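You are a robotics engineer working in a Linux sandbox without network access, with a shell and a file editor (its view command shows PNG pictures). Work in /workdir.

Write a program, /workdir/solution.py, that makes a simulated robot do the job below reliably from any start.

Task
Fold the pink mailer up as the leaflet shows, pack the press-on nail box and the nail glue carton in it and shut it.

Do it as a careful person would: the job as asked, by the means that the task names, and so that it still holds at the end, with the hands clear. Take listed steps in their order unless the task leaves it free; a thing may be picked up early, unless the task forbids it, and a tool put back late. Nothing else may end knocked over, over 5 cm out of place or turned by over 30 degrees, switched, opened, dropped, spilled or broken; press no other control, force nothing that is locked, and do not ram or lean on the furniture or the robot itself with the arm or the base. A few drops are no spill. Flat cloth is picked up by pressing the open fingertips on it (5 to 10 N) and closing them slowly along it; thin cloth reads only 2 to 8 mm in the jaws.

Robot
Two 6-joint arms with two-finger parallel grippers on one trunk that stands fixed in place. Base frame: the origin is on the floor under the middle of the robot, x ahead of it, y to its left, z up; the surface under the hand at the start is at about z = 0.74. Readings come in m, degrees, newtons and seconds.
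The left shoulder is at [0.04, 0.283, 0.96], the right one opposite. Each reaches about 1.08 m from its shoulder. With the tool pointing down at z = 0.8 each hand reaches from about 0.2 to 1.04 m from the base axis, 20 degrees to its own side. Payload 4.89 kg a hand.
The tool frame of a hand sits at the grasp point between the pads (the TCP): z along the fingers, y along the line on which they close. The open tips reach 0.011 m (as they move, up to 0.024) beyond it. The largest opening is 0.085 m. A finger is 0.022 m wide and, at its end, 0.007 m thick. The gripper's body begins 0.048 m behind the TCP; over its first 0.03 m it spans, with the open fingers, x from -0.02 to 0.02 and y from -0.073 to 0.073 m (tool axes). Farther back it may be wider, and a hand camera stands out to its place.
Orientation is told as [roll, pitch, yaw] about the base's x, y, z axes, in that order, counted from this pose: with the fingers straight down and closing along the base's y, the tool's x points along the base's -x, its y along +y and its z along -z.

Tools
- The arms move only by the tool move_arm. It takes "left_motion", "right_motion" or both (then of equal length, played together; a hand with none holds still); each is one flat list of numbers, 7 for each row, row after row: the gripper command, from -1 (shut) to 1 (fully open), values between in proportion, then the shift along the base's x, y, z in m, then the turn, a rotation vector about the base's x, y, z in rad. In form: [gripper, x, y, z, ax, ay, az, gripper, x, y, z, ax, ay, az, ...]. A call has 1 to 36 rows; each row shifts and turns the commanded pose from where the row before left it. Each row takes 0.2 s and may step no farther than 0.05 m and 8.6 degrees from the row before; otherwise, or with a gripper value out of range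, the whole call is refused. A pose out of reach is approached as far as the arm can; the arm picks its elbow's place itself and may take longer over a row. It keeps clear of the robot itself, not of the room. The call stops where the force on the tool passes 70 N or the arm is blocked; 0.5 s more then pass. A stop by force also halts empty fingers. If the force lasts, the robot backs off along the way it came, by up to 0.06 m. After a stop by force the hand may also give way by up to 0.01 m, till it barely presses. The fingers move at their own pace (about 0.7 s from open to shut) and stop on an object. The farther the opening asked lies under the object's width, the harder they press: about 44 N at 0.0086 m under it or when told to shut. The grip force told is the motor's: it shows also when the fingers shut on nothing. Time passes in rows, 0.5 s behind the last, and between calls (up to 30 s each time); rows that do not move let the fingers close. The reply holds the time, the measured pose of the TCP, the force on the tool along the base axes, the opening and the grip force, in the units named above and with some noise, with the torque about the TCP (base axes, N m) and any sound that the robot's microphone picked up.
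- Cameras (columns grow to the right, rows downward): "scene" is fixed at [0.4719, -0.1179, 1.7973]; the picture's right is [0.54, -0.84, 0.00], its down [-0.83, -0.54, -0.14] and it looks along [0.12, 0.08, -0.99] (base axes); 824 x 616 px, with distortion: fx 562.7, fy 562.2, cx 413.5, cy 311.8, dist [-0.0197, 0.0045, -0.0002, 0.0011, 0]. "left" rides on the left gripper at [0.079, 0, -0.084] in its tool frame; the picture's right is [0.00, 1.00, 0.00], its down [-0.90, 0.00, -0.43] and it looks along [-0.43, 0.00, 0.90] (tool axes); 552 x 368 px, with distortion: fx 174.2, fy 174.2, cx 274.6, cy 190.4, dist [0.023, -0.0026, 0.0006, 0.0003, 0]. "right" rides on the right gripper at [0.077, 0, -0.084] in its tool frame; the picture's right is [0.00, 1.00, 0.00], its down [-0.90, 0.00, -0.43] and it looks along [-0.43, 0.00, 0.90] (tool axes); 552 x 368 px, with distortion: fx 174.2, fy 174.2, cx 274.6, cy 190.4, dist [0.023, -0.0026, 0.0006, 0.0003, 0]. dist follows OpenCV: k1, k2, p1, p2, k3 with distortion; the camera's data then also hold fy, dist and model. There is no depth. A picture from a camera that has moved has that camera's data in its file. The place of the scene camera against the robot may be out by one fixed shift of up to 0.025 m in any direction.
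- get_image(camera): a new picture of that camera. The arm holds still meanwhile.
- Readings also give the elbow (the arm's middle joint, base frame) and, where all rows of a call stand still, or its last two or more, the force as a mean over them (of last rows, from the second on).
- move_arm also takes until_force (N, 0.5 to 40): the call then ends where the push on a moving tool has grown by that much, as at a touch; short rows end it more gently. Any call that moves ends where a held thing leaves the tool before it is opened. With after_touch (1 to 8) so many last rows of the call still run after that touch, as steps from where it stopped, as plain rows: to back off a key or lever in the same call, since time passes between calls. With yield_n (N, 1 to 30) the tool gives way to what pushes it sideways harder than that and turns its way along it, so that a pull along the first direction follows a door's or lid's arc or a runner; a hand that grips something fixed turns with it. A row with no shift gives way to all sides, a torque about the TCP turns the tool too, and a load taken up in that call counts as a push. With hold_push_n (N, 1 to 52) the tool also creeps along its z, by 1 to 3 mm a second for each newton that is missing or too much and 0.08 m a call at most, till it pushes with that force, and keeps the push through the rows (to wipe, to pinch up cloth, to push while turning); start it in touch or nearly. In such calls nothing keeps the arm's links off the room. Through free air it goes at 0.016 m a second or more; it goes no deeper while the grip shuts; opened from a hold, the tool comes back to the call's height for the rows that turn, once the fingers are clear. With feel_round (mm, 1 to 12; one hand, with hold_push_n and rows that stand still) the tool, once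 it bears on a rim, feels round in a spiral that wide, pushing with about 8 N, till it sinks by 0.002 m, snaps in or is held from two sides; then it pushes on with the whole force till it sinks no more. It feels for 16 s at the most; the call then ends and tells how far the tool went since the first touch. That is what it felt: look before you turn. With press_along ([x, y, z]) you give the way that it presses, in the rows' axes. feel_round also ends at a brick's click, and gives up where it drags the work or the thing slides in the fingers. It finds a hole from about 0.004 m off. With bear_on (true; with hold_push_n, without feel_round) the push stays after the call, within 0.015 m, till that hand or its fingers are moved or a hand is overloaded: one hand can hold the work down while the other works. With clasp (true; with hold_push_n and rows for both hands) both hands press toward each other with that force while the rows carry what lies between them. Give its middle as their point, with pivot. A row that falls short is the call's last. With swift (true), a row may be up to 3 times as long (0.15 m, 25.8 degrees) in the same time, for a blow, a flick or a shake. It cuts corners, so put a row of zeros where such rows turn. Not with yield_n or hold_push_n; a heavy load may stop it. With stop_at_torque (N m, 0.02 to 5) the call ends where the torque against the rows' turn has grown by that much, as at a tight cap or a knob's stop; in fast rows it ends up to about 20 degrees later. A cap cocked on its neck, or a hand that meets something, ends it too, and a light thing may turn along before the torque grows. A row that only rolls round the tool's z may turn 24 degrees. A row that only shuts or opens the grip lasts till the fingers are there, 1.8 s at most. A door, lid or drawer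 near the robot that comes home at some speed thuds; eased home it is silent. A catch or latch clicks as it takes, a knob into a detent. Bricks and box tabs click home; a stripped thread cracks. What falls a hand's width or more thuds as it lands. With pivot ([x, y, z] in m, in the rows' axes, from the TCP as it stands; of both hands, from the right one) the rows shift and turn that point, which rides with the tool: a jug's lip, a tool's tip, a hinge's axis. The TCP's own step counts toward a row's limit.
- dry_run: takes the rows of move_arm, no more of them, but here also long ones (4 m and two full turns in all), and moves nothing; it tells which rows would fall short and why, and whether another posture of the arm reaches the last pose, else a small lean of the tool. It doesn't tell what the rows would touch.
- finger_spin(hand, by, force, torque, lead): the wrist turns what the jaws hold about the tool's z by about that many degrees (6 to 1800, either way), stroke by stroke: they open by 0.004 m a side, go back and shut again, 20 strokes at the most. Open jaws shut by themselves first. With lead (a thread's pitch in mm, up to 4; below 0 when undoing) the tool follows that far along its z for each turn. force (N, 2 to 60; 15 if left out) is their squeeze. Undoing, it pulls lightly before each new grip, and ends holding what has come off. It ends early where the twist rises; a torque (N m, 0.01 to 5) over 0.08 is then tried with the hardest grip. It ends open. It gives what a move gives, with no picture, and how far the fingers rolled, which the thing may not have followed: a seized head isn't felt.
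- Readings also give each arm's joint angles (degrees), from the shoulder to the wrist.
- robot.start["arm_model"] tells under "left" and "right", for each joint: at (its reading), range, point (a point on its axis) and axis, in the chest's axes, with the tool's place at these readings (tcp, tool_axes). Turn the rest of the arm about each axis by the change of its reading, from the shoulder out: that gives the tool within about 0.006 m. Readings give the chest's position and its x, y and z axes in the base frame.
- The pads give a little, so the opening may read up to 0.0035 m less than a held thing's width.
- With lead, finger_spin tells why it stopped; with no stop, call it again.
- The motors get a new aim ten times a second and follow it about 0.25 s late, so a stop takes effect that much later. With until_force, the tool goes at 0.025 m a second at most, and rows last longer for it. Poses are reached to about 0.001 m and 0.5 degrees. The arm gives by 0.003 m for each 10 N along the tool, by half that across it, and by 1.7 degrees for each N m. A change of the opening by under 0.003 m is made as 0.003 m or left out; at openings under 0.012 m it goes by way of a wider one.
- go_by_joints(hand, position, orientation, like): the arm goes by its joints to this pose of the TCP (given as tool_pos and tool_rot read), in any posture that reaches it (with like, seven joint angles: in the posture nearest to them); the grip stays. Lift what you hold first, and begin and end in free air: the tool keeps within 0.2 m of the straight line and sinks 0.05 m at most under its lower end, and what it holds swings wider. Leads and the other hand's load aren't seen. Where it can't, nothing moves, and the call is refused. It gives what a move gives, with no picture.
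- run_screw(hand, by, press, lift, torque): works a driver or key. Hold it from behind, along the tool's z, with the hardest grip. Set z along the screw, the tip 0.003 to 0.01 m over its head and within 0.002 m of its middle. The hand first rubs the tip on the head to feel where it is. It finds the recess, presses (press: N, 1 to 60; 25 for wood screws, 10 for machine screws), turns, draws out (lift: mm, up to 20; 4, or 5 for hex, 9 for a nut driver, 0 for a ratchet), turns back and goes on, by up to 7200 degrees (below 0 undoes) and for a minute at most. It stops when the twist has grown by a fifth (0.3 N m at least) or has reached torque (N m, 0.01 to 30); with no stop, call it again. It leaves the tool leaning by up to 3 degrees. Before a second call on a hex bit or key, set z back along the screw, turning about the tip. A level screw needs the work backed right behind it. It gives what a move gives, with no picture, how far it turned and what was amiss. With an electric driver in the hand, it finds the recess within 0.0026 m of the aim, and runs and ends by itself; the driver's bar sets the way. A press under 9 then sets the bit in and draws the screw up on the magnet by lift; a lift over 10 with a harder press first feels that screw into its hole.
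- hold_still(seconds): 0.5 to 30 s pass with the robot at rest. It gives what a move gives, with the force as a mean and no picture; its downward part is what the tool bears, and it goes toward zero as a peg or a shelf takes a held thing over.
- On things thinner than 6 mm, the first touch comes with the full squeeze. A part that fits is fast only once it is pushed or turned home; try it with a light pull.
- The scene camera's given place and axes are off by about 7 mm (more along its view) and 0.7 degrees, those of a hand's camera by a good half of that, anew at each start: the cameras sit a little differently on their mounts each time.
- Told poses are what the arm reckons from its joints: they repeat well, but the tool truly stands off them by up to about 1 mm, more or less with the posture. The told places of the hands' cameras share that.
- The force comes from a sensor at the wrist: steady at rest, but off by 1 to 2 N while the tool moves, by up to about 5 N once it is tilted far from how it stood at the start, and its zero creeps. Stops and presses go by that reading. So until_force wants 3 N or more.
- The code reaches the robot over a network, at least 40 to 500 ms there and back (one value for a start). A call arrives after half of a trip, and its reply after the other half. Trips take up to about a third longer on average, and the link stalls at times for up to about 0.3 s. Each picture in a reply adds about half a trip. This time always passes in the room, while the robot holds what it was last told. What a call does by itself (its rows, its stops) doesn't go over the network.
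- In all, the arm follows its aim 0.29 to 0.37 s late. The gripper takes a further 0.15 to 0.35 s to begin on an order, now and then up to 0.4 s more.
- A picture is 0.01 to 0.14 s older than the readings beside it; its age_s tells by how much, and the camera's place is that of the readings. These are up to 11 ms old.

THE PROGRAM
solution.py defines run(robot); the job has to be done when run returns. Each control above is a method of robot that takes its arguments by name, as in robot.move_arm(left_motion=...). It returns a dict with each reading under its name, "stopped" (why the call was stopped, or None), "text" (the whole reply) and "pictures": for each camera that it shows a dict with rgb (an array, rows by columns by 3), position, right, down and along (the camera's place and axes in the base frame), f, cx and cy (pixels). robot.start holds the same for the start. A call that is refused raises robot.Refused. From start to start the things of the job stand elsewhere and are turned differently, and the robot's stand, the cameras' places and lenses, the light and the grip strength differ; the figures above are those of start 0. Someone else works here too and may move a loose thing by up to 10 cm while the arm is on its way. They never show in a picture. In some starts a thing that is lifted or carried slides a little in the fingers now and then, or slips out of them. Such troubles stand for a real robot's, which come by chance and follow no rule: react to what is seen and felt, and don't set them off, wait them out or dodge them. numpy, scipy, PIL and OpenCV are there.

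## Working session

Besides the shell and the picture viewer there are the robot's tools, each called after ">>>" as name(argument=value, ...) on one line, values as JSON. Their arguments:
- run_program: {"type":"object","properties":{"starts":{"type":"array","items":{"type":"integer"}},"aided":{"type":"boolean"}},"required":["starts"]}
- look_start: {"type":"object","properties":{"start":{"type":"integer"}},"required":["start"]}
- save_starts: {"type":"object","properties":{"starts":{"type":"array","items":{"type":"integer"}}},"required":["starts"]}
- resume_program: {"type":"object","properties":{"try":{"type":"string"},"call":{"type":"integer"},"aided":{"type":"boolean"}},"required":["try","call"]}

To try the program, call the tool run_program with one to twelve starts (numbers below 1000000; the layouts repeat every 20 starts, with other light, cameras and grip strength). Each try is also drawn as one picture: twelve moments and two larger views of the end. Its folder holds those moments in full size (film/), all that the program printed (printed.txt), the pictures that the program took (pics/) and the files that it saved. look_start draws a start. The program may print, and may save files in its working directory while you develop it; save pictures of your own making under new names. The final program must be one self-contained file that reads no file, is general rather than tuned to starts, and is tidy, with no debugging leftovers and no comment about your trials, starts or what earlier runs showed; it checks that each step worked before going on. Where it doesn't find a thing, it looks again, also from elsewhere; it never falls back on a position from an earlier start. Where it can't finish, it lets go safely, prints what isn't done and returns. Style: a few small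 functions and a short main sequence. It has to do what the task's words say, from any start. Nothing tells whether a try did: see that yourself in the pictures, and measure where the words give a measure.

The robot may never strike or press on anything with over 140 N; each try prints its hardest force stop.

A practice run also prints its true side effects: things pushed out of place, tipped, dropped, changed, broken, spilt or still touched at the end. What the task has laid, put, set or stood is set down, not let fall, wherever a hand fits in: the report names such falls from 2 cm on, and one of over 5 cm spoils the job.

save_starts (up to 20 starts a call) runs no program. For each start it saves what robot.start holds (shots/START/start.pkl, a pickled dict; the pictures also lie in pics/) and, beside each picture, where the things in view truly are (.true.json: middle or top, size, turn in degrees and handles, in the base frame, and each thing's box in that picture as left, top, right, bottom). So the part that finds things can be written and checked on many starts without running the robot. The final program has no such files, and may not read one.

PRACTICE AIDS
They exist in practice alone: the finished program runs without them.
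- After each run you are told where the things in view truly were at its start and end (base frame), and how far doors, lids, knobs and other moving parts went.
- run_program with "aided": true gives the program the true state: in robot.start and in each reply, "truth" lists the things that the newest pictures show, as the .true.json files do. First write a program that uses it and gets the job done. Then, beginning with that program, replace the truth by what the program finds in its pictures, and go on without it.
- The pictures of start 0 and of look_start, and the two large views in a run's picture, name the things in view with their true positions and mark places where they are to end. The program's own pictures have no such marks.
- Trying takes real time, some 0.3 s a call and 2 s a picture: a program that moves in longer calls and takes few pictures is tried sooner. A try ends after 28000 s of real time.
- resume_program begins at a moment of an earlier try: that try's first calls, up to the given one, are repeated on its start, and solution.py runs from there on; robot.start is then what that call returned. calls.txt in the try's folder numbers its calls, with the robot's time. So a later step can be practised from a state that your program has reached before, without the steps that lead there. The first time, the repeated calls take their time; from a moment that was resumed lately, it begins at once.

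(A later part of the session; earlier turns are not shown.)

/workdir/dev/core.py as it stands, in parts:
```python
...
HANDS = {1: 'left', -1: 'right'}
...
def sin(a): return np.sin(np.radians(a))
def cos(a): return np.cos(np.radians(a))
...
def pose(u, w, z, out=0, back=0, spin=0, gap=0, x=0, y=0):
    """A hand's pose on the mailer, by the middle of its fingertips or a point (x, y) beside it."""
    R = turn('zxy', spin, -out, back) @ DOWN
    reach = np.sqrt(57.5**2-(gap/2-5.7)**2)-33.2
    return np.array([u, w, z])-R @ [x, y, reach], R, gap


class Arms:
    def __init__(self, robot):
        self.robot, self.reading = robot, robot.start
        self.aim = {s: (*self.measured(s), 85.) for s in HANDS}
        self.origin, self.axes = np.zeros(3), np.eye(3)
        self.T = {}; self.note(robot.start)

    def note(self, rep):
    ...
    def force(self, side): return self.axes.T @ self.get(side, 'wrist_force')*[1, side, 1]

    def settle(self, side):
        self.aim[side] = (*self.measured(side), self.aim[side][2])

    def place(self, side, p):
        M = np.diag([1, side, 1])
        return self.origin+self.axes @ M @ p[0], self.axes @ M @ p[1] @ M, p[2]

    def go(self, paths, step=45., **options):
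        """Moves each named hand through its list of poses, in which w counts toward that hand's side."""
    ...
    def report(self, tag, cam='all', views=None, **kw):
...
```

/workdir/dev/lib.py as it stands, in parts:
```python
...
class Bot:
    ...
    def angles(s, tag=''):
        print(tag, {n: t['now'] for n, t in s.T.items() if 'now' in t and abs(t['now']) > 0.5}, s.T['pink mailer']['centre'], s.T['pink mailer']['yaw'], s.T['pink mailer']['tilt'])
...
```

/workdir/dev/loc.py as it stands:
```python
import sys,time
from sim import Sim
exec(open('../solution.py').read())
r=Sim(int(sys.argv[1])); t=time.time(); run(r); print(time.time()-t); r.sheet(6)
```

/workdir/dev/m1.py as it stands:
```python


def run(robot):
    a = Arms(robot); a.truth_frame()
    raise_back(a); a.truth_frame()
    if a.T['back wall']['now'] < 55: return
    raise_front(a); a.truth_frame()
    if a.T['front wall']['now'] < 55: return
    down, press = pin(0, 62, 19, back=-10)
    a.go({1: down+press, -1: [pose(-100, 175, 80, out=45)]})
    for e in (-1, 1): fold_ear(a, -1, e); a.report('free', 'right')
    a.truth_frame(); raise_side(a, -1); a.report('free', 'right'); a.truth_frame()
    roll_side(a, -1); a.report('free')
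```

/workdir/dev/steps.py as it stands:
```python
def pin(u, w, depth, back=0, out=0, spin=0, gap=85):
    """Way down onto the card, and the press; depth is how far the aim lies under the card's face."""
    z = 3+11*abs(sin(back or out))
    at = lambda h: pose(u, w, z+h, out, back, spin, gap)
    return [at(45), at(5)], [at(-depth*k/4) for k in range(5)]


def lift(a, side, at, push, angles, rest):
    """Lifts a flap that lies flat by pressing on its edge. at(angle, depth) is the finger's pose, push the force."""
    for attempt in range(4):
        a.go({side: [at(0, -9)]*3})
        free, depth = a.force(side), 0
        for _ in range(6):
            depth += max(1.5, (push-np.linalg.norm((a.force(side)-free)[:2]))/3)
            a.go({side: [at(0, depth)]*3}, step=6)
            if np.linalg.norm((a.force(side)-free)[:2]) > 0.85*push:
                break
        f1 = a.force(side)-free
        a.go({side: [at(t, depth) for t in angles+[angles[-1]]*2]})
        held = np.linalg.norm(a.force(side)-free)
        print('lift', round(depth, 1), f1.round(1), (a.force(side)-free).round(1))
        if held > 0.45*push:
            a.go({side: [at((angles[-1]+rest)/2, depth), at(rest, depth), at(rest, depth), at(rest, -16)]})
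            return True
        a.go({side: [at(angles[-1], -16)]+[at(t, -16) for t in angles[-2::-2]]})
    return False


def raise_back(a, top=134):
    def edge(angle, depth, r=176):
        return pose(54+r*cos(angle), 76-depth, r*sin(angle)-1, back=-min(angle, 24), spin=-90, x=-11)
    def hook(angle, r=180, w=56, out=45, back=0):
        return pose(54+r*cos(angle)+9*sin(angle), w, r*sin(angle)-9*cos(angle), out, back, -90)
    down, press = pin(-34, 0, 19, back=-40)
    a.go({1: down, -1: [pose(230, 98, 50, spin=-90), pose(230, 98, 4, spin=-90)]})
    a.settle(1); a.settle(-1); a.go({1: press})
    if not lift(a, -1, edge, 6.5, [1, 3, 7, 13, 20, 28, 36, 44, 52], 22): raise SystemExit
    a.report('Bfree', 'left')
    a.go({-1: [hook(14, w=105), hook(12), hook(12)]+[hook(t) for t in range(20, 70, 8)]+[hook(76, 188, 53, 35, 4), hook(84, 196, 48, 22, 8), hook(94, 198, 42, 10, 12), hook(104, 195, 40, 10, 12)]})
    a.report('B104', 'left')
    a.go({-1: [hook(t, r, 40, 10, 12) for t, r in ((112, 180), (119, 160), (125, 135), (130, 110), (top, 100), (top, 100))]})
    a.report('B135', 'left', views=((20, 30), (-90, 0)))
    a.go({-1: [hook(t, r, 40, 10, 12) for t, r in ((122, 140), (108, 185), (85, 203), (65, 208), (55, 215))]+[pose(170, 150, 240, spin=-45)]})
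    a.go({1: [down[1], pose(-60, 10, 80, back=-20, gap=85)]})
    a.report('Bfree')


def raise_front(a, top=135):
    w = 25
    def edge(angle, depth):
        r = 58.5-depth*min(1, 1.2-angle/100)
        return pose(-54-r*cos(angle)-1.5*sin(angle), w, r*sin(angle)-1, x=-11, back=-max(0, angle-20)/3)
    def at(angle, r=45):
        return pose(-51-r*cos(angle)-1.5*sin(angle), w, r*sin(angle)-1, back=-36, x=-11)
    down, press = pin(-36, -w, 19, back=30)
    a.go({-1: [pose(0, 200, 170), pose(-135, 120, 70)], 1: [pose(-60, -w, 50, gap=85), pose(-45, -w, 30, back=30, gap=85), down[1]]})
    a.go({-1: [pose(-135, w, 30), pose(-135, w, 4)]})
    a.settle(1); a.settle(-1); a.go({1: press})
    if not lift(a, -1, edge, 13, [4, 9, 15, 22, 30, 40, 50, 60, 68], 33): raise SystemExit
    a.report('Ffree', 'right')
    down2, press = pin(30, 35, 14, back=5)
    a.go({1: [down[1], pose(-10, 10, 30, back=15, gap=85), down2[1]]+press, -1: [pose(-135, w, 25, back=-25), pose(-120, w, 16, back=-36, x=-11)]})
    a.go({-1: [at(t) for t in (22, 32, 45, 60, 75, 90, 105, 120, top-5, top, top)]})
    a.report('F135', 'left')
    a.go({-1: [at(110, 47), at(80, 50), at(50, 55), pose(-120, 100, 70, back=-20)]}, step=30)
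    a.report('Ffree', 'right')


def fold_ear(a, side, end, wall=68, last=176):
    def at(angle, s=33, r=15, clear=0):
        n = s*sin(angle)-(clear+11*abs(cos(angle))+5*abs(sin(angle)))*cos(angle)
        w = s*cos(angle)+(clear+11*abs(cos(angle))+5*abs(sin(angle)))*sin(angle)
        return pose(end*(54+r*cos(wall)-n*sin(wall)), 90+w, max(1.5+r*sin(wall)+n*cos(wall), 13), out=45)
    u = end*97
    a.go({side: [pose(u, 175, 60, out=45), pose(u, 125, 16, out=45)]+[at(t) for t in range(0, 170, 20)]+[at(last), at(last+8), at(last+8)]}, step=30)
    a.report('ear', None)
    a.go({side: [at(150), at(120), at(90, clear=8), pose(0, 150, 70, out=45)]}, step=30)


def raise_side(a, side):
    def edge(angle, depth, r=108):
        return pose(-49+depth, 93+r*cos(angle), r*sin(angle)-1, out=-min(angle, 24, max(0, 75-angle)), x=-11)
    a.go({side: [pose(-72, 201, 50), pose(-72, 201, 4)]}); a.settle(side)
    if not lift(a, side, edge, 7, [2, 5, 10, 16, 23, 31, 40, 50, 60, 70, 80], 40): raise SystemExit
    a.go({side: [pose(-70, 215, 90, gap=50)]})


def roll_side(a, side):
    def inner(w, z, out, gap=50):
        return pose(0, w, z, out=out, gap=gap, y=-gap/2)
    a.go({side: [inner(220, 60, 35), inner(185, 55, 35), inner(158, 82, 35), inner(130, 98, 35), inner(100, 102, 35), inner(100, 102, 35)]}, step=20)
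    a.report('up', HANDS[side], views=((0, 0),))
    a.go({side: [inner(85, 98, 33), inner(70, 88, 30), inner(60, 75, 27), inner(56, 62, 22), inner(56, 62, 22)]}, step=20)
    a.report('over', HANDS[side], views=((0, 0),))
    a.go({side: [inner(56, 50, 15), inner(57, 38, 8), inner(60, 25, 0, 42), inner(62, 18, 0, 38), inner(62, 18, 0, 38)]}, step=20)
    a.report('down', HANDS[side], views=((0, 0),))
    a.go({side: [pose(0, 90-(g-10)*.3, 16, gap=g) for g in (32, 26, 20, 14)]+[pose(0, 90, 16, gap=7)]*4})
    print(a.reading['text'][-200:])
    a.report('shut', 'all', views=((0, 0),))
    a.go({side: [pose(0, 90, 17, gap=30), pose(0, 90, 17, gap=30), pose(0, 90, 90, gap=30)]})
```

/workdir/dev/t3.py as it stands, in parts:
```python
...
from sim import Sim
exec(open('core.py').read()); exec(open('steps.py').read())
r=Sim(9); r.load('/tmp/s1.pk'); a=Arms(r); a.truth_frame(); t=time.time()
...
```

View /workdir/start0/pics/000_scene.png

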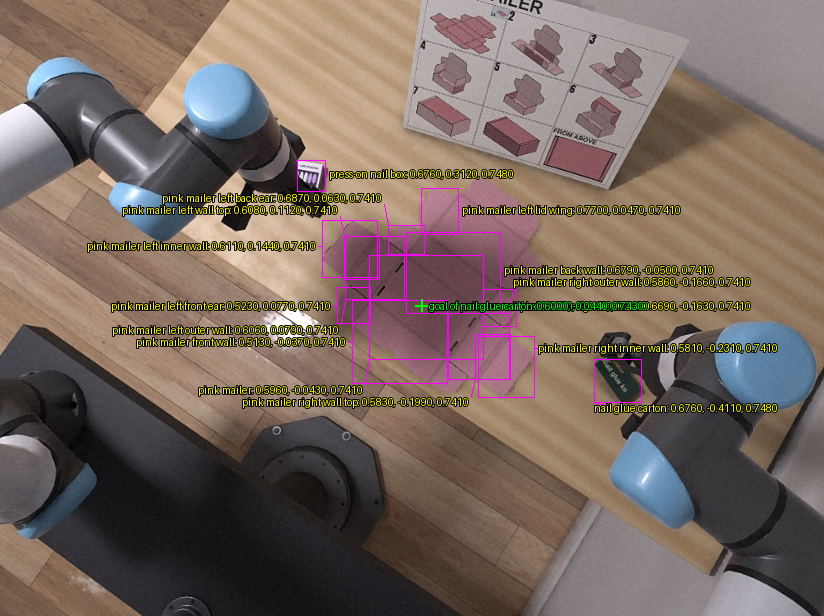

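```bash
cd /workdir; ls view; ls runs/015_start9 runs/015_start9/pics; cat runs/015_start9/printed.txt | head -40; cat dev/sheet.py dev/vis.py
```

```text
a.png
all.png
blank.png
leaf.png
s.png
runs/015_start9:
calls.txt
film
film.png
pics
printed.txt
solution.py

runs/015_start9/pics:
000_left.json
000_left.png
000_right.json
000_right.png
000_scene.json
000_scene.png
005_left.json
005_left.png
008_left.json
008_left.png
011_scene.json
011_scene.png
012_left.json
012_left.png
013_right.json
013_right.png
015_left.json
015_left.png
019_scene.json
019_scene.png
020_left.json
020_left.png
021_right.json
021_right.png
032_left.json
032_left.png
034_scene.json
034_scene.png
035_left.json
035_left.png
036_right.json
036_right.png
040_right.json
040_right.png
042_right.json
042_right.png
045_right.json
045_right.png
047_right.json
047_right.png
051_right.json
051_right.png
054_right.json
054_right.png
056_scene.json
056_scene.png
057_left.json
057_left.png
058_right.json
058_right.png
B20 t8.8  lF[-1,3,40]o86.0 rF[3,-9,0]o0.0 box 0,1,2 y1.0 t0 | L10 BW13
B60 t13.8  lF[1,4,41]o86.0 rF[0,-7,-2]o0.0 box 1,1,2 y1.0 t0 | L11 BW50
Bfree t18.8  lF[0,4,40]o86.0 rF[0,0,1]o0.0 box 1,1,1 y1.0 t0 | BW18
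B135 t23.8  lF[0,4,40]o86.0 rF[2,0,10]o0.0 box 1,1,1 y1.0 t0 | TF-40 L91 BW75
Bfree t30.2  lF[0,-1,0]o85.1 rF[0,1,0]o0.0 box -1,0,1 y1.0 t0 | TF-17 L46 BW50
F90 t43.7  lF[3,3,36]o86.5 rF[-10,-5,40]o0.0 box 0,0,1 y1.0 t0 |
F135 t51.2  lF[-4,2,21]o85.7 rF[-4,-1,5]o0.0 box 15,-0,1 y2.0 t0 | FW121 TF-17? L43 BW44
Ffree t53.8  lF[-4,3,21]o85.7 rF[0,0,0]o0.0 box 15,-0,1 y2.0 t0 | FW62 TF-17? L43 BW44
ear t62.5  lF[-5,3,34]o85.7 rF[2,0,1]o0.0 box -1,1,1 y2.0 t0 | RFE172 FW46 TF-17? L43? BW44
free t65.0  lF[-5,3,33]o85.7 rF[0,2,0]o0.0 box -1,1,1 y2.0 t0 | RFE92 FW48 TF-17? L43? BW44
ear t70.1  lF[-2,4,33]o86.0 rF[-1,-9,1]o0.0 box 3,3,1 y4.0 t0 | RBE161 RFE92 FW48 TF-17? L50 BW43
free t72.7  lF[-2,4,32]o86.0 rF[1,2,0]o0.0 box 3,3,1 y4.0 t0 | RBE85 RFE92 FW48 TF-17? L50? BW46
O22 t79.2  lF[0,2,30]o86.5 rF[0,-1,0]o0.0 box 2,-0,1 y5.0 t0 | RBE85? RFE92 FW48 TF-17? L50? BW46
O90 t84.3  lF[0,2,30]o86.5 rF[0,0,0]o0.0 box 2,-0,1 y5.0 t0 | RBE85 RFE92 FW48 TF-17? L46 BW46
free t87.3  lF[0,3,30]o86.5 rF[0,0,0]o50.1 box 2,-0,1 y5.0 t0 | RBE85? RFE92 FW48 TF-17? L46 BW46
import sys,glob
from PIL import Image
import numpy as np
# usage: sheet.py pattern ncol scale [first last] ; run dir = newest unless RUN is set
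import os
run=os.environ.get('RUN') or sorted(glob.glob('/workdir/runs/*'))[-1]
fs=sorted(glob.glob(run+'/'+sys.argv[1])); n=int(sys.argv[2]); sc=float(sys.argv[3])
fs=[f for f in fs if '/000_' not in f]
if len(sys.argv)>4: fs=fs[int(sys.argv[4]):int(sys.argv[5])]
ims=[Image.open(f).convert('RGB') for f in fs]
w=int(552*sc);h=int(368*sc)
W=Image.new('RGB',(w*n,h*((len(ims)+n-1)//n)))
from PIL import ImageDraw
for i,im in enumerate(ims):
    if 'scene' not in fs[i] and 'film' not in fs[i]: im=im.rotate(180)
    im=Image.fromarray((255*(np.array(im.resize((w,h),Image.LANCZOS))/255)**0.75).astype(np.uint8))
    ImageDraw.Draw(im).text((3,3),os.path.basename(fs[i]),fill=(255,255,0))
    W.paste(im,((i%n)*w,(i//n)*h))
W.save('/workdir/view/a.png')
import numpy as np, cv2
def project(pic, P):
    q = (np.asarray(P, float)-pic['position']) @ np.array([pic['right'], pic['down'], pic['along']]).T
    z = np.maximum(q[..., 2], 1e-3); x, y = q[..., 0]/z, q[..., 1]/z
    k1, k2, p1, p2, k3 = pic['dist']; r2 = np.minimum(x*x+y*y, 5.)
    k = 1+r2*(k1+r2*(k2+r2*k3))
    return np.stack([pic['f']*(x*k+2*p1*x*y+p2*(r2+2*x*x))+pic['cx'], pic['fy']*(y*k+p1*(r2+2*y*y)+2*p2*x*y)+pic['cy']], -1)
def rect(pic, c, yaw, us, vs, z):
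    U, V = np.meshgrid(us, vs, indexing='ij')
    P = np.stack([c[0]+U*np.cos(yaw)-V*np.sin(yaw), c[1]+U*np.sin(yaw)+V*np.cos(yaw), np.full(U.shape, z)], -1)
    m = project(pic, P).astype(np.float32)
    return cv2.remap(pic['rgb'], m[..., 0], m[..., 1], cv2.INTER_CUBIC)
```

```bash
cd /workdir/dev; python3 - <<'E'
s=open('steps.py').read()
i=s.index('def raise_back'); j=s.index('def raise_front')
s=s[:i]+'''def raise_back(a, top=134):
    def edge(angle, depth, r=176):
        return pose(54+r*cos(angle), 76-depth, r*sin(angle)-1, back=-min(angle, 24), spin=-90, x=-11)
    def behind(angle, r, back=14):
        return pose(54+r*cos(angle)+9*sin(angle), 35, r*sin(angle)-9*cos(angle), 8, back, -90)
    down, press = pin(-34, 0, 19, back=-40)
    a.go({1: down, -1: [pose(230, 98, 50, spin=-90), pose(230, 98, 4, spin=-90)]})
    a.settle(1); a.settle(-1); a.go({1: press})
    if not lift(a, -1, edge, 6.5, [1, 3, 7, 13, 20, 28, 36, 45, 55, 65, 75, 85, 95, 105], 55): raise SystemExit
    a.report('Bfree', 'left')
    a.go({-1: [pose(215, 115, 130, spin=-90), pose(240, 105, 110, 8, 14, -90)]+[behind(t, r) for t, r in ((30, 200), (40, 200), (50, 201), (60, 203), (70, 204), (80, 205), (92, 205), (104, 200))]})
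    a.report('B104', 'left')
    a.go({-1: [behind(t, r) for t, r in ((112, 180), (119, 160), (125, 135), (130, 110), (top, 100), (top, 100))]})
    a.report('B135', 'left', views=((20, 30), (-90, 0)))
    a.go({-1: [behind(t, r) for t, r in ((122, 140), (108, 185), (85, 203), (65, 208), (55, 215))]+[pose(170, 150, 240, spin=-45)]})
    a.go({1: [down[1], pose(-60, 10, 80, back=-20, gap=85)]})
    a.report('Bfree')


'''+s[j:]
open('steps.py','w').write(s)
E
cat core.py steps.py m1.py > ../solution.py; python3 loc.py 9
```

```text
lift 3.7 [0.2 7.1 0.3] [ 0.7  6.9 -1.2]
Bfree t14.9  lF[0,1,51]o85.0 rF[0,0,0]o0.0 box 0,0,2 y0.1 t0 | BW46
B104 t18.4  lF[0,1,51]o85.0 rF[1,0,0]o0.0 box 0,0,2 y0.1 t0 | BW98 L8 TF3
B135 t20.3  lF[0,1,51]o85.0 rF[1,0,4]o0.0 box 0,0,2 y0.1 t0 | BW129 L8
Bfree t25.5  lF[0,0,0]o84.2 rF[0,0,0]o0.0 box 0,0,2 y0.1 t0 | BW64
lift 5.8 [-12.4   0.1   0.4] [-8.3  0.2  6.1]
Ffree t40.5  lF[2,0,51]o85.0 rF[0,0,0]o0.0 box 0,-0,2 y0.1 t0 | FW31 BW64
F135 t46.5  lF[-2,-1,38]o85.0 rF[-11,-1,6]o0.0 box 1,-1,2 y0.2 t0 | FW134 BW64 LFE-3 RFE-3
Ffree t48.4  lF[-2,-1,38]o85.0 rF[0,0,0]o0.0 box 1,-0,2 y0.1 t0 | FW69 BW64
ear t55.4  lF[1,0,51]o85.0 rF[2,-2,1]o0.0 box 0,0,2 y0.1 t0 |
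free t57.3  lF[1,0,51]o85.0 rF[0,0,0]o0.0 box -4,4,2 y0.1 t0 | FW69 BW64 RFE92
ear t61.8  lF[0,0,51]o85.0 rF[-3,-2,1]o0.0 box -4,4,2 y0.1 t0 |
free t63.7  lF[0,0,51]o85.0 rF[0,0,0]o0.0 box -4,4,2 y0.1 t0 | FW69 BW64 RFE92 RBE94
lift 5.3 [-6.1  0.8  0.3] [-5.2  0.9 -7.8]
free t78.3  lF[3,0,51]o85.0 rF[0,0,0]o48.6 box 2,0,2 y0.5 t0 | FW69 BW64 RFE92 RBE94 ROW39
up t81.8  lF[2,0,51]o85.0 rF[0,-1,-1]o48.4 box -0,0,2 y0.4 t0 | FW69 BW64 RFE92 RBE94 ROW86 RWT5 RIW5
over t83.5  lF[2,0,51]o85.0 rF[0,-2,7]o48.9 box -0,0,2 y0.4 t0 | FW66 BW62 RFE109 RBE107 ROW97 RWT67 RIW14
down t85.2  lF[2,0,51]o85.0 rF[0,1,3]o36.6 box -0,0,2 y0.4 t0 | FW69 BW64 RFE89 RBE89 ROW88 RWT67 RIW86

shut t87.5  lF[1,0,51]o85.0 rF[0,-1,2]o9.6 box -0,0,2 y0.5 t0 | FW68 BW63 RFE90 RBE90 ROW90 RWT64 RIW116
free t89.0  lF[1,0,51]o85.0 rF[0,0,0]o28.2 box -0,0,2 y0.5 t0 | FW69 BW64 RFE92 RBE94 ROW49 RWT35 RIW60
23.223593950271606
```

>>> run_program(starts=[9,2], aided=true)

```text
start 9: the program ran to its end; ended at 122 s after 64 calls; force stops 0; side effects: mailer is still touched; mailer left side is still touched; picture: runs/016_start9/film.png
truly, at the start (base frame, m): pink mailer middle [0.503, -0.05, 0.741], turned -90.0 degrees; press-on nail box middle [0.596, 0.234, 0.748], turned 58.0 degrees; pink mailer inside top [0.507, -0.051, 0.743], turned -90.0 degrees; nail glue carton middle [0.575, -0.335, 0.748], turned -110.0 degrees; pink mailer right inner wall middle [0.502, -0.239, 0.741], turned to 0.0 degrees (shut 90.0, open 0.0); pink mailer right back ear middle [0.584, -0.165, 0.741], turned to 0.0 degrees (shut 90.0, open 0.0); pink mailer right wall top middle [0.502, -0.206, 0.741], turned to 0.0 degrees (shut 90.0, open 0.0); pink mailer right lid wing middle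 [0.668, -0.155, 0.741], turned to 0.0 degrees (shut 90.0, open 0.0); pink mailer left inner wall middle [0.504, 0.138, 0.741], turned to 0.0 degrees (shut 90.0, open 0.0); pink mailer left wall top middle [0.504, 0.105, 0.741], turned to 0.0 degrees (shut 90.0, open 0.0); pink mailer right outer wall middle [0.502, -0.173, 0.741], turned to -0.0 degrees (shut 90.0, open 0.0); pink mailer left outer wall middle [0.503, 0.073, 0.741], turned to -0.0 degrees (shut 90.0, open 0.0); pink mailer left back ear middle [0.585, 0.063, 0.741], turned to 0.0 degrees (shut 90.0, open 0.0); pink mailer left front ear middle [0.421, 0.064, 0.741], turned to -0.0 degrees (shut 90.0, open 0.0); pink mailer right front ear middle [0.42, -0.164, 0.741], turned to -0.0 degrees (shut 90.0, open 0.0); pink mailer left lid wing middle [0.669, 0.052, 0.741], turned to 0.0 degrees (shut 90.0, open 0.0)
truly, at the end (base frame, m): pink mailer middle [0.505, -0.049, 0.741], turned -88.0 degrees; press-on nail box middle [0.596, 0.234, 0.748], turned 58.0 degrees; pink mailer inside top [0.509, -0.049, 0.743], turned -88.0 degrees; nail glue carton middle [0.575, -0.335, 0.748], turned -110.0 degrees; pink mailer left outer wall middle [0.502, 0.074, 0.741], turned to -0.0 degrees (shut 90.0, open 0.0); pink mailer left front ear middle [0.431, 0.063, 0.764], turned to -0.1 degrees (shut 90.0, open 0.0); pink mailer left back ear middle [0.575, 0.067, 0.762], turned to -0.0 degrees (shut 90.0, open 0.0); pink mailer right front ear middle [0.457, -0.14, 0.778], turned to 90.9 degrees (shut 90.0, open 0.0); pink mailer right back ear middle [0.564, -0.137, 0.778], turned to 90.8 degrees (shut 90.0, open 0.0); pink mailer front wall middle [0.434, -0.051, 0.765], turned to 53.9 degrees (shut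 90.0, open 0.0); pink mailer back wall middle [0.58, -0.046, 0.763], turned to 46.7 degrees (shut 90.0, open 0.0); pink mailer left wall top middle [0.501, 0.107, 0.741], turned to 0.1 degrees (shut 90.0, open 0.0); pink mailer right outer wall middle [0.509, -0.172, 0.742], turned to 0.0 degrees (shut 90.0, open 0.0); pink mailer left inner wall middle [0.5, 0.139, 0.742], turned to 0.0 degrees (shut 90.0, open 0.0); pink mailer right wall top middle [0.51, -0.204, 0.742], turned to 1.1 degrees (shut 90.0, open 0.0); pink mailer right lid wing middle [0.638, -0.148, 0.824], turned to 1.3 degrees (shut 90.0, open 0.0)
truly, parts that move: pink mailer right inner wall turns from 90 (shut) to 0 (open) degrees: 0 at the start, 0 to 1 on the way, 1 at the end; pink mailer right back ear turns from 90 (shut) to 0 (open) degrees: 0 at the start, 0 to 172 on the way, 90.8 at the end; pink mailer right wall top turns from 90 (shut) to 0 (open) degrees: 0 at the start, 0 to 1.1 on the way, 1.1 at the end; pink mailer right lid wing turns from 90 (shut) to 0 (open) degrees: 0 at the start, 0 to 1.4 on the way, 1.3 at the end; pink mailer left inner wall turns from 90 (shut) to 0 (open) degrees: 0 at the start, 0 to 0 on the way, 0 at the end; pink mailer left wall top turns from 90 (shut) to 0 (open) degrees: 0 at the start, 0 to 0.1 on the way, 0.1 at the end; pink mailer right outer wall turns from 90 (shut) to 0 (open) degrees: -0 at the start, -0 to 0.3 on the way, 0 at the end; pink mailer left outer wall turns from 90 (shut) to 0 (open) degrees: -0 at the start, -0 to 0.5 on the way, -0 at the end
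lift 2.2 [ 1.   8.3 -0.5] [-0.4  1.2 -2. ]
lift 3.7 [0.  6.8 0.5] [ 1.3 11.2 -4.3]
Bfree t28.8  lF[0,4,43]o85.7 rF[0,0,0]o0.0 box 0,1,1 y1.0 t0 | BW44
B104 t32.9  lF[1,2,43]o85.7 rF[1,1,0]o0.0 box 0,1,1 y1.0 t0 | BW99 L7
B135 t35.4  lF[1,2,43]o85.7 rF[1,0,3]o0.0 box 0,1,1 y1.0 t0 | BW131 L4
Bfree t41.6  lF[0,0,1]o85.1 rF[0,0,0]o0.0 box -1,0,1 y0.0 t0 | BW64
lift 6.4 [-12.    0.7   3.1] [-7.4  2.5  4.3]
Ffree t60.8  lF[-5,4,46]o86.0 rF[0,0,0]o0.0 box 3,0,1 y1.0 t0 | FW28 BW64
F135 t67.6  lF[-6,2,29]o86.0 rF[-4,0,3]o0.0 box 4,0,1 y1.0 t0 | FW133 BW63
Ffree t70.5  lF[-6,2,30]o86.0 rF[0,0,0]o0.0 box 4,0,1 y1.0 t0 | FW69 BW63
ear t79.3  lF[-5,7,43]o85.7 rF[3,0,2]o0.0 box 0,0,1 y1.0 t0 |
free t81.5  lF[-6,7,43]o85.7 rF[0,2,-1]o0.0 box -2,2,1 y1.0 t0 | RFE91 FW54 BW63
ear t86.6  lF[-5,6,42]o86.0 rF[-2,0,2]o0.0 box -2,2,1 y1.0 t0 |
free t88.7  lF[-5,6,42]o86.0 rF[0,2,0]o0.0 box -2,2,1 y1.0 t0 | RBE91 RFE91 FW54 BW47
lift 3.8 [-7.6 -0.2  3.1] [ 1.7 -0.8 -4.4]
free t104.9  lF[-4,4,42]o86.0 rF[0,1,0]o50.1 box 1,-1,1 y2.0 t0 | RBE91? RFE91 FW54 BW47
up t109.1  lF[-4,3,43]o86.0 rF[0,1,0]o50.1 box 0,0,1 y2.0 t0 | RBE91 RFE91 FW54 BW47
over t111.4  lF[-3,3,42]o86.0 rF[0,1,0]o50.1 box 0,0,1 y2.0 t0 | RBE91 RFE91 FW54 BW47
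down t113.7  lF[-4,4,42]o86.0 rF[0,0,0]o38.1 box 0,0,1 y2.0 t0 | RBE91 RFE91 FW54 BW47
0.3569, 1.3419]
right joints allow a turn about the tool's z of: [160.0, -190.0]
chest position: [-0.001, -0.0001, 0.9598]
chest axes: [[1.0, 0.0, 0.0008], [0.0, 1.0, -0.0001], [-0.0008, 0.0001, 1.0]]
shut t116.6  lF[-4,4,43]o86.0 rF[0,1,0]o6.4 box 0,0,1 y2.0 t0 | RBE91 RFE91 FW54 BW47
free t120.1  lF[-4,4,42]o86.0 rF[0,0,-1]o30.5 box 0,0,1 y2.0 t0 | RBE91 RFE91 FW54 BW47

start 2: the program ran to its end; ended at 29 s after 16 calls; force stops 0; side effects: none; picture: runs/016_start2/film.png
truly, at the start (base frame, m): pink mailer middle [0.451, -0.05, 0.741], turned -92.0 degrees; press-on nail box middle [0.53, 0.334, 0.748], turned 118.0 degrees; pink mailer inside top [0.455, -0.05, 0.743], turned -92.0 degrees; nail glue carton middle [0.519, -0.338, 0.748], turned 156.0 degrees; pink mailer left lid wing middle [0.621, 0.048, 0.741], turned to 0.0 degrees (shut 90.0, open 0.0); pink mailer left back ear middle [0.537, 0.061, 0.741], turned to 0.0 degrees (shut 90.0, open 0.0); pink mailer left inner wall middle [0.458, 0.138, 0.741], turned to 0.0 degrees (shut 90.0, open 0.0); pink mailer left wall top middle [0.457, 0.106, 0.741], turned to 0.0 degrees (shut 90.0, open 0.0); pink mailer left outer wall middle [0.455, 0.073, 0.741], turned to -0.0 degrees (shut 90.0, open 0.0); pink mailer lid middle [0.617, -0.056, 0.741], turned to -0.0 degrees (shut 90.0, open 0.0); pink mailer tuck flap middle [0.695, -0.058, 0.741], turned to -0.0 degrees (shut 90.0, open 0.0); leaflet middle [0.868, -0.035, 0.873], turned -97.0 degrees; pink mailer back wall middle [0.535, -0.053, 0.741], turned to -0.0 degrees (shut 90.0, open 0.0); pink mailer right lid wing middle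 [0.614, -0.159, 0.741], turned to 0.0 degrees (shut 90.0, open 0.0); pink mailer left front ear middle [0.373, 0.066, 0.741], turned to -0.0 degrees (shut 90.0, open 0.0); pink mailer right back ear middle [0.53, -0.166, 0.741], turned to 0.0 degrees (shut 90.0, open 0.0)
truly, at the end (base frame, m): pink mailer middle [0.451, -0.05, 0.742], turned -92.0 degrees; press-on nail box middle [0.53, 0.334, 0.748], turned 118.0 degrees; pink mailer inside top [0.455, -0.05, 0.743], turned -92.0 degrees; nail glue carton middle [0.519, -0.338, 0.748], turned 156.0 degrees; pink mailer front wall middle [0.367, -0.048, 0.742], turned to 0.3 degrees (shut 90.0, open 0.0); pink mailer left front ear middle [0.372, 0.066, 0.742], turned to 0.1 degrees (shut 90.0, open 0.0); pink mailer right front ear middle [0.365, -0.161, 0.742], turned to 0.0 degrees (shut 90.0, open 0.0); pink mailer left outer wall middle [0.455, 0.073, 0.742], turned to 0.3 degrees (shut 90.0, open 0.0); pink mailer right outer wall middle [0.447, -0.173, 0.742], turned to 0.1 degrees (shut 90.0, open 0.0); pink mailer back wall middle [0.534, -0.053, 0.742], turned to -0.0 degrees (shut 90.0, open 0.0); pink mailer left wall top middle [0.456, 0.106, 0.742], turned to -0.0 degrees (shut 90.0, open 0.0); pink mailer right wall top middle [0.446, -0.206, 0.742], turned to -0.0 degrees (shut 90.0, open 0.0); pink mailer left back ear middle [0.536, 0.061, 0.742], turned to 0.0 degrees (shut 90.0, open 0.0); pink mailer left inner wall middle [0.457, 0.138, 0.742], turned to -0.0 degrees (shut 90.0, open 0.0); pink mailer right back ear middle [0.529, -0.166, 0.742], turned to 0.0 degrees (shut 90.0, open 0.0); pink mailer right inner wall middle [0.445, -0.238, 0.742], turned to -0.0 degrees (shut 90.0,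 open 0.0)
truly, parts that move: pink mailer left lid wing turns from 90 (shut) to 0 (open) degrees: 0 at the start, 0 to 0 on the way, 0 at the end; pink mailer left back ear turns from 90 (shut) to 0 (open) degrees: 0 at the start, 0 to 0 on the way, 0 at the end; pink mailer left inner wall turns from 90 (shut) to 0 (open) degrees: 0 at the start, 0 to 0 on the way, -0 at the end; pink mailer left wall top turns from 90 (shut) to 0 (open) degrees: 0 at the start, 0 to 0 on the way, -0 at the end; pink mailer left outer wall turns from 90 (shut) to 0 (open) degrees: -0 at the start, -0 to 0.3 on the way, 0.3 at the end; pink mailer lid turns from 90 (shut) to 0 (open) degrees: -0 at the start, -0 to -0 on the way, -0 at the end; pink mailer tuck flap turns from 90 (shut) to 0 (open) degrees: -0 at the start, -0 to -0 on the way, 0 at the end; pink mailer back wall turns from 90 (shut) to 0 (open) degrees: -0 at the start, -0 to -0 on the way, -0 at the end
lift 2.2 [0.9 8.5 0.6] [ 1.3  0.6 -4.2]
Bfree t15.3  lF[1,6,45]o85.6 rF[-1,0,0]o0.0 box 0,0,1 y-2.0 t0 |
B104 t20.1  lF[0,6,43]o85.6 rF[0,1,1]o0.0 box 0,0,1 y-2.0 t0 |
B135 t22.4  lF[0,6,43]o85.6 rF[1,1,1]o0.0 box 0,0,1 y-2.0 t0 |
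Bfree t28.2  lF[-1,1,0]o85.3 rF[0,0,0]o0.0 box 0,0,2 y-2.0 t0 |
```

```bash
cd /workdir/dev; python3 - <<'E'
s=open('core.py').read()
s=s.replace("        self.origin, self.axes = np.zeros(3), np.eye(3)\n","        self.origin, self.axes = np.zeros(3), np.eye(3)\n        self.level = {s: 0. for s in HANDS}\n")
s=s.replace("return self.origin+self.axes @ M @ p[0],","return self.origin+self.axes @ M @ p[0]+[0, 0, self.level[side]],")
open('core.py','w').write(s)
s=open('steps.py').read()
i=s.index('def lift'); j=s.index('def raise_back')
s=s[:i]+'''def raised(p, dz):
    return p[0]+[0, 0, dz], p[1], p[2]


def lift(a, side, at, push, angles, rest):
    """Lifts a flap that lies flat by pressing on its edge. at(angle, depth) is the finger's pose, push the force."""
    way = at(0, 1)[0]-at(0, 0)[0]
    way /= np.linalg.norm(way)
    for attempt in range(4):
        a.go({side: [raised(at(0, -8), 4)]*3})
        free, depth = a.force(side), 0
        a.go({side: [raised(at(0, -8), -2.5)]*4})
        fz = (a.force(side)-free)[2]
        a.level[side] += 0.38*fz-2.2
        a.go({side: [at(0, -8)]*2})
        log = []
        for _ in range(7):
            depth += np.clip((push+(a.force(side)-free) @ way)/2, 2, 4)
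            a.go({side: [at(0, depth)]*3}, step=6)
            log += [round(depth, 1), (a.force(side)-free).round(1).tolist()]
            if (free-a.force(side)) @ way > 0.85*push:
                break
        a.go({side: [at(t, depth) for t in angles+[angles[-1]]*2]})
        held = np.linalg.norm(a.force(side)-free)
        print('lift', round(fz, 1), round(a.level[side], 1), *[str(x).replace(' ', '') for x in log], (a.force(side)-free).round(1))
        if held > 0.45*push:
            a.go({side: [at((angles[-1]+rest)/2, depth), at(rest, depth), at(rest, depth), at(rest, -16)]})
            return True
        a.go({side: [at(angles[-1], -16)]+[at(t, -16) for t in angles[-2:2:-2]]})
    return False


'''+s[j:]
s=s.replace("r*sin(angle)-1,","r*sin(angle),")
s=s.replace("return pose(54+r*cos(angle), 76-depth, r*sin(angle),","return pose(54+r*cos(angle), 76-min(depth, 3+(depth-3)*(1+2*cos(angle))/3), r*sin(angle),")
i=s.index('def fold_ear'); j=s.index('def raise_side')
s=s[:i]+'''def fold_ear(a, side, end, wall=68, last=165):
    def at(angle, s=35, r=22, clear=0):
        off = clear+11*abs(cos(angle))+5*abs(sin(angle))
        n, w = s*sin(angle)-off*cos(angle), s*cos(angle)+off*sin(angle)
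        return pose(end*(54+r*cos(wall)-n*sin(wall)), 90+w, 1.5+r*sin(wall)+n*cos(wall), out=45, back=end*(90-wall)*np.clip(angle/90-.6, 0, 1))
    u = end*97
    a.go({side: [pose(u, 175, 60, out=45), pose(u, 127, 18, out=45)]+[at(t) for t in range(0, last, 20)]+[at(last)]*3}, step=30)
    a.report('ear', HANDS[side])
    a.go({side: [at(140), at(115), at(90, clear=8), pose(0, 150, 70, out=45)]}, step=30)


'''+s[j:]
s=s.replace("    print(a.reading['text'][-200:])\n","")
open('steps.py','w').write(s)
E
sed -i 's/down, press = pin(0, 62, 19, back=-10)/down, press = pin(0, 45, 19, back=-10)/' m1.py
cat core.py steps.py m1.py > ../solution.py; python3 loc.py 9
```

```text
lift 7.7 0.7 3.2 [0.4,7.1,0.3] [0.8 6.9 1.7]
Bfree t16.2  lF[0,1,51]o85.0 rF[0,0,0]o0.0 box 0,0,2 y0.1 t0 | BW46
B104 t19.7  lF[0,1,51]o85.0 rF[1,0,0]o0.0 box 0,0,2 y0.1 t0 | BW98 L8 TF3
B135 t21.6  lF[0,1,51]o85.0 rF[1,0,4]o0.0 box 0,-0,2 y0.0 t0 | BW129 L7
Bfree t26.8  lF[0,0,0]o84.2 rF[0,0,0]o0.0 box 0,-0,2 y0.1 t0 | BW64
lift 5.6 0.7 4.0 [-9.8,0.1,0.3] 6.0 [-14.1,0.1,0.5] [-8.1  0.3  6.5]
Ffree t44.2  lF[1,0,51]o85.0 rF[0,0,0]o0.0 box 0,-0,2 y0.1 t0 | FW32 BW64
F135 t50.2  lF[-2,-1,38]o85.0 rF[-10,-1,5]o0.0 box 1,-1,2 y0.1 t0 | FW133 BW64 LFE-3 RFE-3
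Ffree t52.1  lF[-2,-1,38]o85.0 rF[0,0,0]o0.0 box 1,-0,2 y0.1 t0 | FW69 BW64
ear t59.1  lF[1,0,51]o85.0 rF[1,-2,1]o0.0 box -3,1,2 y0.1 t0 | FW62 BW64 RFE157
free t61.0  lF[1,0,51]o85.0 rF[0,0,0]o0.0 box -3,1,2 y0.1 t0 | FW69 BW64 RFE82
ear t65.5  lF[1,0,51]o85.0 rF[-1,-2,1]o0.0 box -3,1,2 y0.1 t0 | FW69 BW54 RFE82 RBE160
free t67.4  lF[0,0,51]o85.0 rF[0,0,0]o0.0 box -3,1,2 y0.1 t0 | FW69 BW64 RFE82 RBE84
lift 5.8 0.7 3.5 [-6.4,0.5,0.3] [-5.9  1.  -3.7]
free t82.0  lF[1,0,51]o85.0 rF[0,0,0]o48.6 box 1,0,2 y0.3 t0 | FW69 BW64 RFE82 RBE84 ROW39
up t85.5  lF[1,0,51]o85.0 rF[0,-1,-1]o48.4 box -0,0,2 y0.3 t0 | FW69 BW64 RFE88 RBE88 ROW86 RWT5 RIW5
   [sim 86.5] contact left_cplb / right inner wall 9.5 N
over t87.2  lF[1,1,51]o85.0 rF[0,-10,23]o49.4 box -0,0,1 y0.3 t0 | FW67 BW63 RFE104 RBE102 ROW95 RWT62 RIW7
   [sim 88.2] contact left_cplb / right_cpla 14.4 N
down t88.9  lF[1,1,51]o85.0 rF[0,-7,14]o36.9 box -0,0,1 y0.3 t0 | FW67 BW63 RFE89 RBE89 ROW88 RWT71 RIW80
shut t91.2  lF[1,1,51]o85.0 rF[1,-1,5]o9.6 box 0,0,2 y0.3 t0 | FW67 BW62 RFE89 RBE89 ROW89 RWT68 RIW113
free t92.7  lF[1,1,51]o85.0 rF[0,0,0]o28.2 box 0,0,2 y0.3 t0 | FW69 BW64 RFE82 RBE84 ROW48 RWT38 RIW58
20.50856065750122
```

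```bash
cd /workdir/dev; sed -i 's/down, press = pin(0, 45, 19, back=-10)/down, press = pin(0, 62, 19, back=-10)/' m1.py
cat core.py steps.py m1.py > ../solution.py
```

```text
(no output)
```

>>> run_program(starts=[9,2], aided=true)

```text
start 9: the program ran to its end; ended at 118 s after 62 calls; force stops 0; side effects: mailer is still touched; picture: runs/017_start9/film.png
truly, at the start (base frame, m): pink mailer middle [0.503, -0.05, 0.741], turned -90.0 degrees; press-on nail box middle [0.596, 0.234, 0.748], turned 58.0 degrees; pink mailer inside top [0.507, -0.051, 0.743], turned -90.0 degrees; nail glue carton middle [0.575, -0.335, 0.748], turned -110.0 degrees; pink mailer right inner wall middle [0.502, -0.239, 0.741], turned to 0.0 degrees (shut 90.0, open 0.0); pink mailer right back ear middle [0.584, -0.165, 0.741], turned to 0.0 degrees (shut 90.0, open 0.0); pink mailer right wall top middle [0.502, -0.206, 0.741], turned to 0.0 degrees (shut 90.0, open 0.0); pink mailer right lid wing middle [0.668, -0.155, 0.741], turned to 0.0 degrees (shut 90.0, open 0.0); pink mailer left inner wall middle [0.504, 0.138, 0.741], turned to 0.0 degrees (shut 90.0, open 0.0); pink mailer left wall top middle [0.504, 0.105, 0.741], turned to 0.0 degrees (shut 90.0, open 0.0); pink mailer right outer wall middle [0.502, -0.173, 0.741], turned to -0.0 degrees (shut 90.0, open 0.0); pink mailer left outer wall middle [0.503, 0.073, 0.741], turned to -0.0 degrees (shut 90.0, open 0.0); pink mailer left back ear middle [0.585, 0.063, 0.741], turned to 0.0 degrees (shut 90.0, open 0.0); pink mailer left front ear middle [0.421, 0.064, 0.741], turned to -0.0 degrees (shut 90.0, open 0.0); pink mailer right front ear middle [0.42, -0.164, 0.741],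 turned to -0.0 degrees (shut 90.0, open 0.0); pink mailer left lid wing middle [0.669, 0.052, 0.741], turned to 0.0 degrees (shut 90.0, open 0.0)
truly, at the end (base frame, m): pink mailer middle [0.506, -0.05, 0.741], turned -89.0 degrees; press-on nail box middle [0.596, 0.234, 0.748], turned 58.0 degrees; pink mailer inside top [0.51, -0.05, 0.743], turned -89.0 degrees; nail glue carton middle [0.575, -0.335, 0.748], turned -110.0 degrees; pink mailer front wall middle [0.428, -0.051, 0.758], turned to 34.9 degrees (shut 90.0, open 0.0); pink mailer right front ear middle [0.431, -0.165, 0.758], turned to 0.1 degrees (shut 90.0, open 0.0); pink mailer back wall middle [0.573, -0.049, 0.768], turned to 63.6 degrees (shut 90.0, open 0.0); pink mailer right outer wall middle [0.508, -0.173, 0.742], turned to 0.2 degrees (shut 90.0, open 0.0); pink mailer right back ear middle [0.574, -0.163, 0.767], turned to 0.0 degrees (shut 90.0, open 0.0); pink mailer right wall top middle [0.509, -0.206, 0.742], turned to -0.0 degrees (shut 90.0, open 0.0); pink mailer left front ear middle [0.427, 0.062, 0.758], turned to 0.0 degrees (shut 90.0, open 0.0); pink mailer left outer wall middle [0.504, 0.073, 0.742], turned to 0.2 degrees (shut 90.0, open 0.0); pink mailer lid middle [0.609, -0.048, 0.842], turned to 1.0 degrees (shut 90.0, open 0.0); pink mailer right inner wall middle [0.509, -0.238, 0.742], turned to -0.0 degrees (shut 90.0, open 0.0); pink mailer left back ear middle [0.57, 0.065, 0.767], turned to -0.0 degrees (shut 90.0, open 0.0); pink mailer right lid wing middle [0.611, -0.152, 0.842], turned to 0.0 degrees (shut 90.0, open 0.0)
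truly, parts that move: pink mailer right inner wall turns from 90 (shut) to 0 (open) degrees: 0 at the start, 0 to 0 on the way, -0 at the end; pink mailer right back ear turns from 90 (shut) to 0 (open) degrees: 0 at the start, 0 to 0.1 on the way, 0 at the end; pink mailer right wall top turns from 90 (shut) to 0 (open) degrees: 0 at the start, 0 to 0 on the way, -0 at the end; pink mailer right lid wing turns from 90 (shut) to 0 (open) degrees: 0 at the start, 0 to 0 on the way, 0 at the end; pink mailer left inner wall turns from 90 (shut) to 0 (open) degrees: 0 at the start, 0 to 0 on the way, -0 at the end; pink mailer left wall top turns from 90 (shut) to 0 (open) degrees: 0 at the start, 0 to 0 on the way, -0 at the end; pink mailer right outer wall turns from 90 (shut) to 0 (open) degrees: -0 at the start, -0 to 0.3 on the way, 0.2 at the end; pink mailer left outer wall turns from 90 (shut) to 0 (open) degrees: -0 at the start, -0 to 0.6 on the way, 0.2 at the end
lift 4.7 -0.4 3.8 [1.6,8.3,0.5] [-0.2  1.   0.5]
lift 5.0 -0.7 3.0 [-0.8,5.2,1.3] 5.0 [0.9,8.8,0.7] [ 2.4 13.2 -3.5]
Bfree t34.7  lF[0,4,43]o86.0 rF[-1,-1,0]o0.0 box 0,1,1 y1.0 t0 | BW45
B104 t38.9  lF[0,4,44]o86.0 rF[2,1,0]o0.0 box 0,1,1 y1.0 t0 | BW99 L7
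B135 t41.4  lF[0,3,43]o86.0 rF[1,0,3]o0.0 box 0,1,1 y1.0 t0 | BW131 L3
Bfree t47.5  lF[0,0,1]o85.1 rF[0,0,0]o0.0 box 0,1,1 y1.0 t0 | BW64
lift 7.5 -0.1 4.0 [-9.4,1.2,2.2] 6.0 [-13.1,1.1,2.6] [-4.1  0.7  0.1]
lift 5.6 -0.1 4.0 [-1.0,-0.3,0.6] 8.0 [-0.8,-0.3,-0.5] 12.0 [-8.0,0.5,0.5] 14.5 [-15.3,-0.1,4.4] [-3.3  1.  -3. ]
lift 5.9 -0.1 4.0 [-0.5,0.1,-0.5] 8.0 [-0.3,0.4,0.0] 12.0 [-3.8,0.1,-0.3] 16.0 [-13.6,-0.0,2.5] [-3.6 -0.5 -2.5]
lift 6.1 0.0 4.0 [-0.3,-0.3,-0.3] 8.0 [-0.1,-0.3,0.0] 12.0 [-2.9,0.4,-0.7] 16.0 [-12.7,-0.6,1.1] [-2.5  0.9 -2.3]

start 2: the program ran to its end; ended at 61 s after 28 calls; force stops 0; side effects: mailer is still touched; picture: runs/017_start2/film.png
truly, at the start (base frame, m): pink mailer middle [0.451, -0.05, 0.741], turned -92.0 degrees; press-on nail box middle [0.53, 0.334, 0.748], turned 118.0 degrees; pink mailer inside top [0.455, -0.05, 0.743], turned -92.0 degrees; nail glue carton middle [0.519, -0.338, 0.748], turned 156.0 degrees; pink mailer left lid wing middle [0.621, 0.048, 0.741], turned to 0.0 degrees (shut 90.0, open 0.0); pink mailer left back ear middle [0.537, 0.061, 0.741], turned to 0.0 degrees (shut 90.0, open 0.0); pink mailer left inner wall middle [0.458, 0.138, 0.741], turned to 0.0 degrees (shut 90.0, open 0.0); pink mailer left wall top middle [0.457, 0.106, 0.741], turned to 0.0 degrees (shut 90.0, open 0.0); pink mailer left outer wall middle [0.455, 0.073, 0.741], turned to -0.0 degrees (shut 90.0, open 0.0); pink mailer lid middle [0.617, -0.056, 0.741], turned to -0.0 degrees (shut 90.0, open 0.0); pink mailer tuck flap middle [0.695, -0.058, 0.741], turned to -0.0 degrees (shut 90.0, open 0.0); leaflet middle [0.868, -0.035, 0.873], turned -97.0 degrees; pink mailer back wall middle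 [0.535, -0.053, 0.741], turned to -0.0 degrees (shut 90.0, open 0.0); pink mailer right lid wing middle [0.614, -0.159, 0.741], turned to 0.0 degrees (shut 90.0, open 0.0); pink mailer left front ear middle [0.373, 0.066, 0.741], turned to -0.0 degrees (shut 90.0, open 0.0); pink mailer right back ear middle [0.53, -0.166, 0.741], turned to 0.0 degrees (shut 90.0, open 0.0)
truly, at the end (base frame, m): pink mailer middle [0.452, -0.05, 0.741], turned -91.0 degrees; press-on nail box middle [0.53, 0.334, 0.748], turned 118.0 degrees; pink mailer inside top [0.456, -0.05, 0.743], turned -91.0 degrees; nail glue carton middle [0.519, -0.338, 0.748], turned 156.0 degrees; pink mailer front wall middle [0.369, -0.049, 0.742], turned to 0.9 degrees (shut 90.0, open 0.0); pink mailer right lid wing middle [0.616, -0.156, 0.742], turned to 1.2 degrees (shut 90.0, open 0.0); pink mailer left front ear middle [0.372, 0.065, 0.742], turned to 0.1 degrees (shut 90.0, open 0.0); pink mailer right front ear middle [0.368, -0.162, 0.742], turned to 0.0 degrees (shut 90.0, open 0.0); pink mailer back wall middle [0.536, -0.051, 0.741], turned to -0.0 degrees (shut 90.0, open 0.0); pink mailer left outer wall middle [0.454, 0.073, 0.742], turned to 0.2 degrees (shut 90.0, open 0.0); pink mailer right outer wall middle [0.45, -0.173, 0.742], turned to 0.1 degrees (shut 90.0, open 0.0); pink mailer tuck flap middle [0.696, -0.054, 0.742], turned to 0.5 degrees (shut 90.0, open 0.0); pink mailer lid middle [0.618, -0.053, 0.742], turned to 0.0 degrees (shut 90.0, open 0.0); pink mailer right back ear middle [0.532, -0.165, 0.742], turned to 0.0 degrees (shut 90.0, open 0.0); pink mailer left wall top middle [0.455, 0.106, 0.742], turned to -0.0 degrees (shut 90.0, open 0.0); pink mailer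 right wall top middle [0.449, -0.206, 0.742], turned to -0.0 degrees (shut 90.0, open 0.0)
truly, parts that move: pink mailer left lid wing turns from 90 (shut) to 0 (open) degrees: 0 at the start, 0 to 0 on the way, 0 at the end; pink mailer left back ear turns from 90 (shut) to 0 (open) degrees: 0 at the start, 0 to 0 on the way, 0 at the end; pink mailer left inner wall turns from 90 (shut) to 0 (open) degrees: 0 at the start, 0 to 0 on the way, -0 at the end; pink mailer left wall top turns from 90 (shut) to 0 (open) degrees: 0 at the start, 0 to 0 on the way, -0 at the end; pink mailer left outer wall turns from 90 (shut) to 0 (open) degrees: -0 at the start, -0 to 0.2 on the way, 0.2 at the end; pink mailer lid turns from 90 (shut) to 0 (open) degrees: -0 at the start, -0.4 to 0.2 on the way, 0 at the end; pink mailer tuck flap turns from 90 (shut) to 0 (open) degrees: -0 at the start, -0 to 0.7 on the way, 0.5 at the end; pink mailer back wall turns from 90 (shut) to 0 (open) degrees: -0 at the start, -0 to 0.2 on the way, -0 at the end
lift 4.6 -0.5 3.4 [0.9,7.2,0.8] [-0.8  0.5 -0.2]
lift 6.4 -0.2 3.3 [-0.1,5.9,0.5] [-1.1  0.6  0.1]
lift 6.2 -0.1 3.4 [0.1,4.9,-0.1] 5.4 [0.8,7.1,0.1] [-1.   0.5  0.1]
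lift 5.4 -0.2 3.2 [0.1,-0.2,-0.4] 6.6 [0.3,7.6,-0.5] [-1.1  0.3 -0.4]
```

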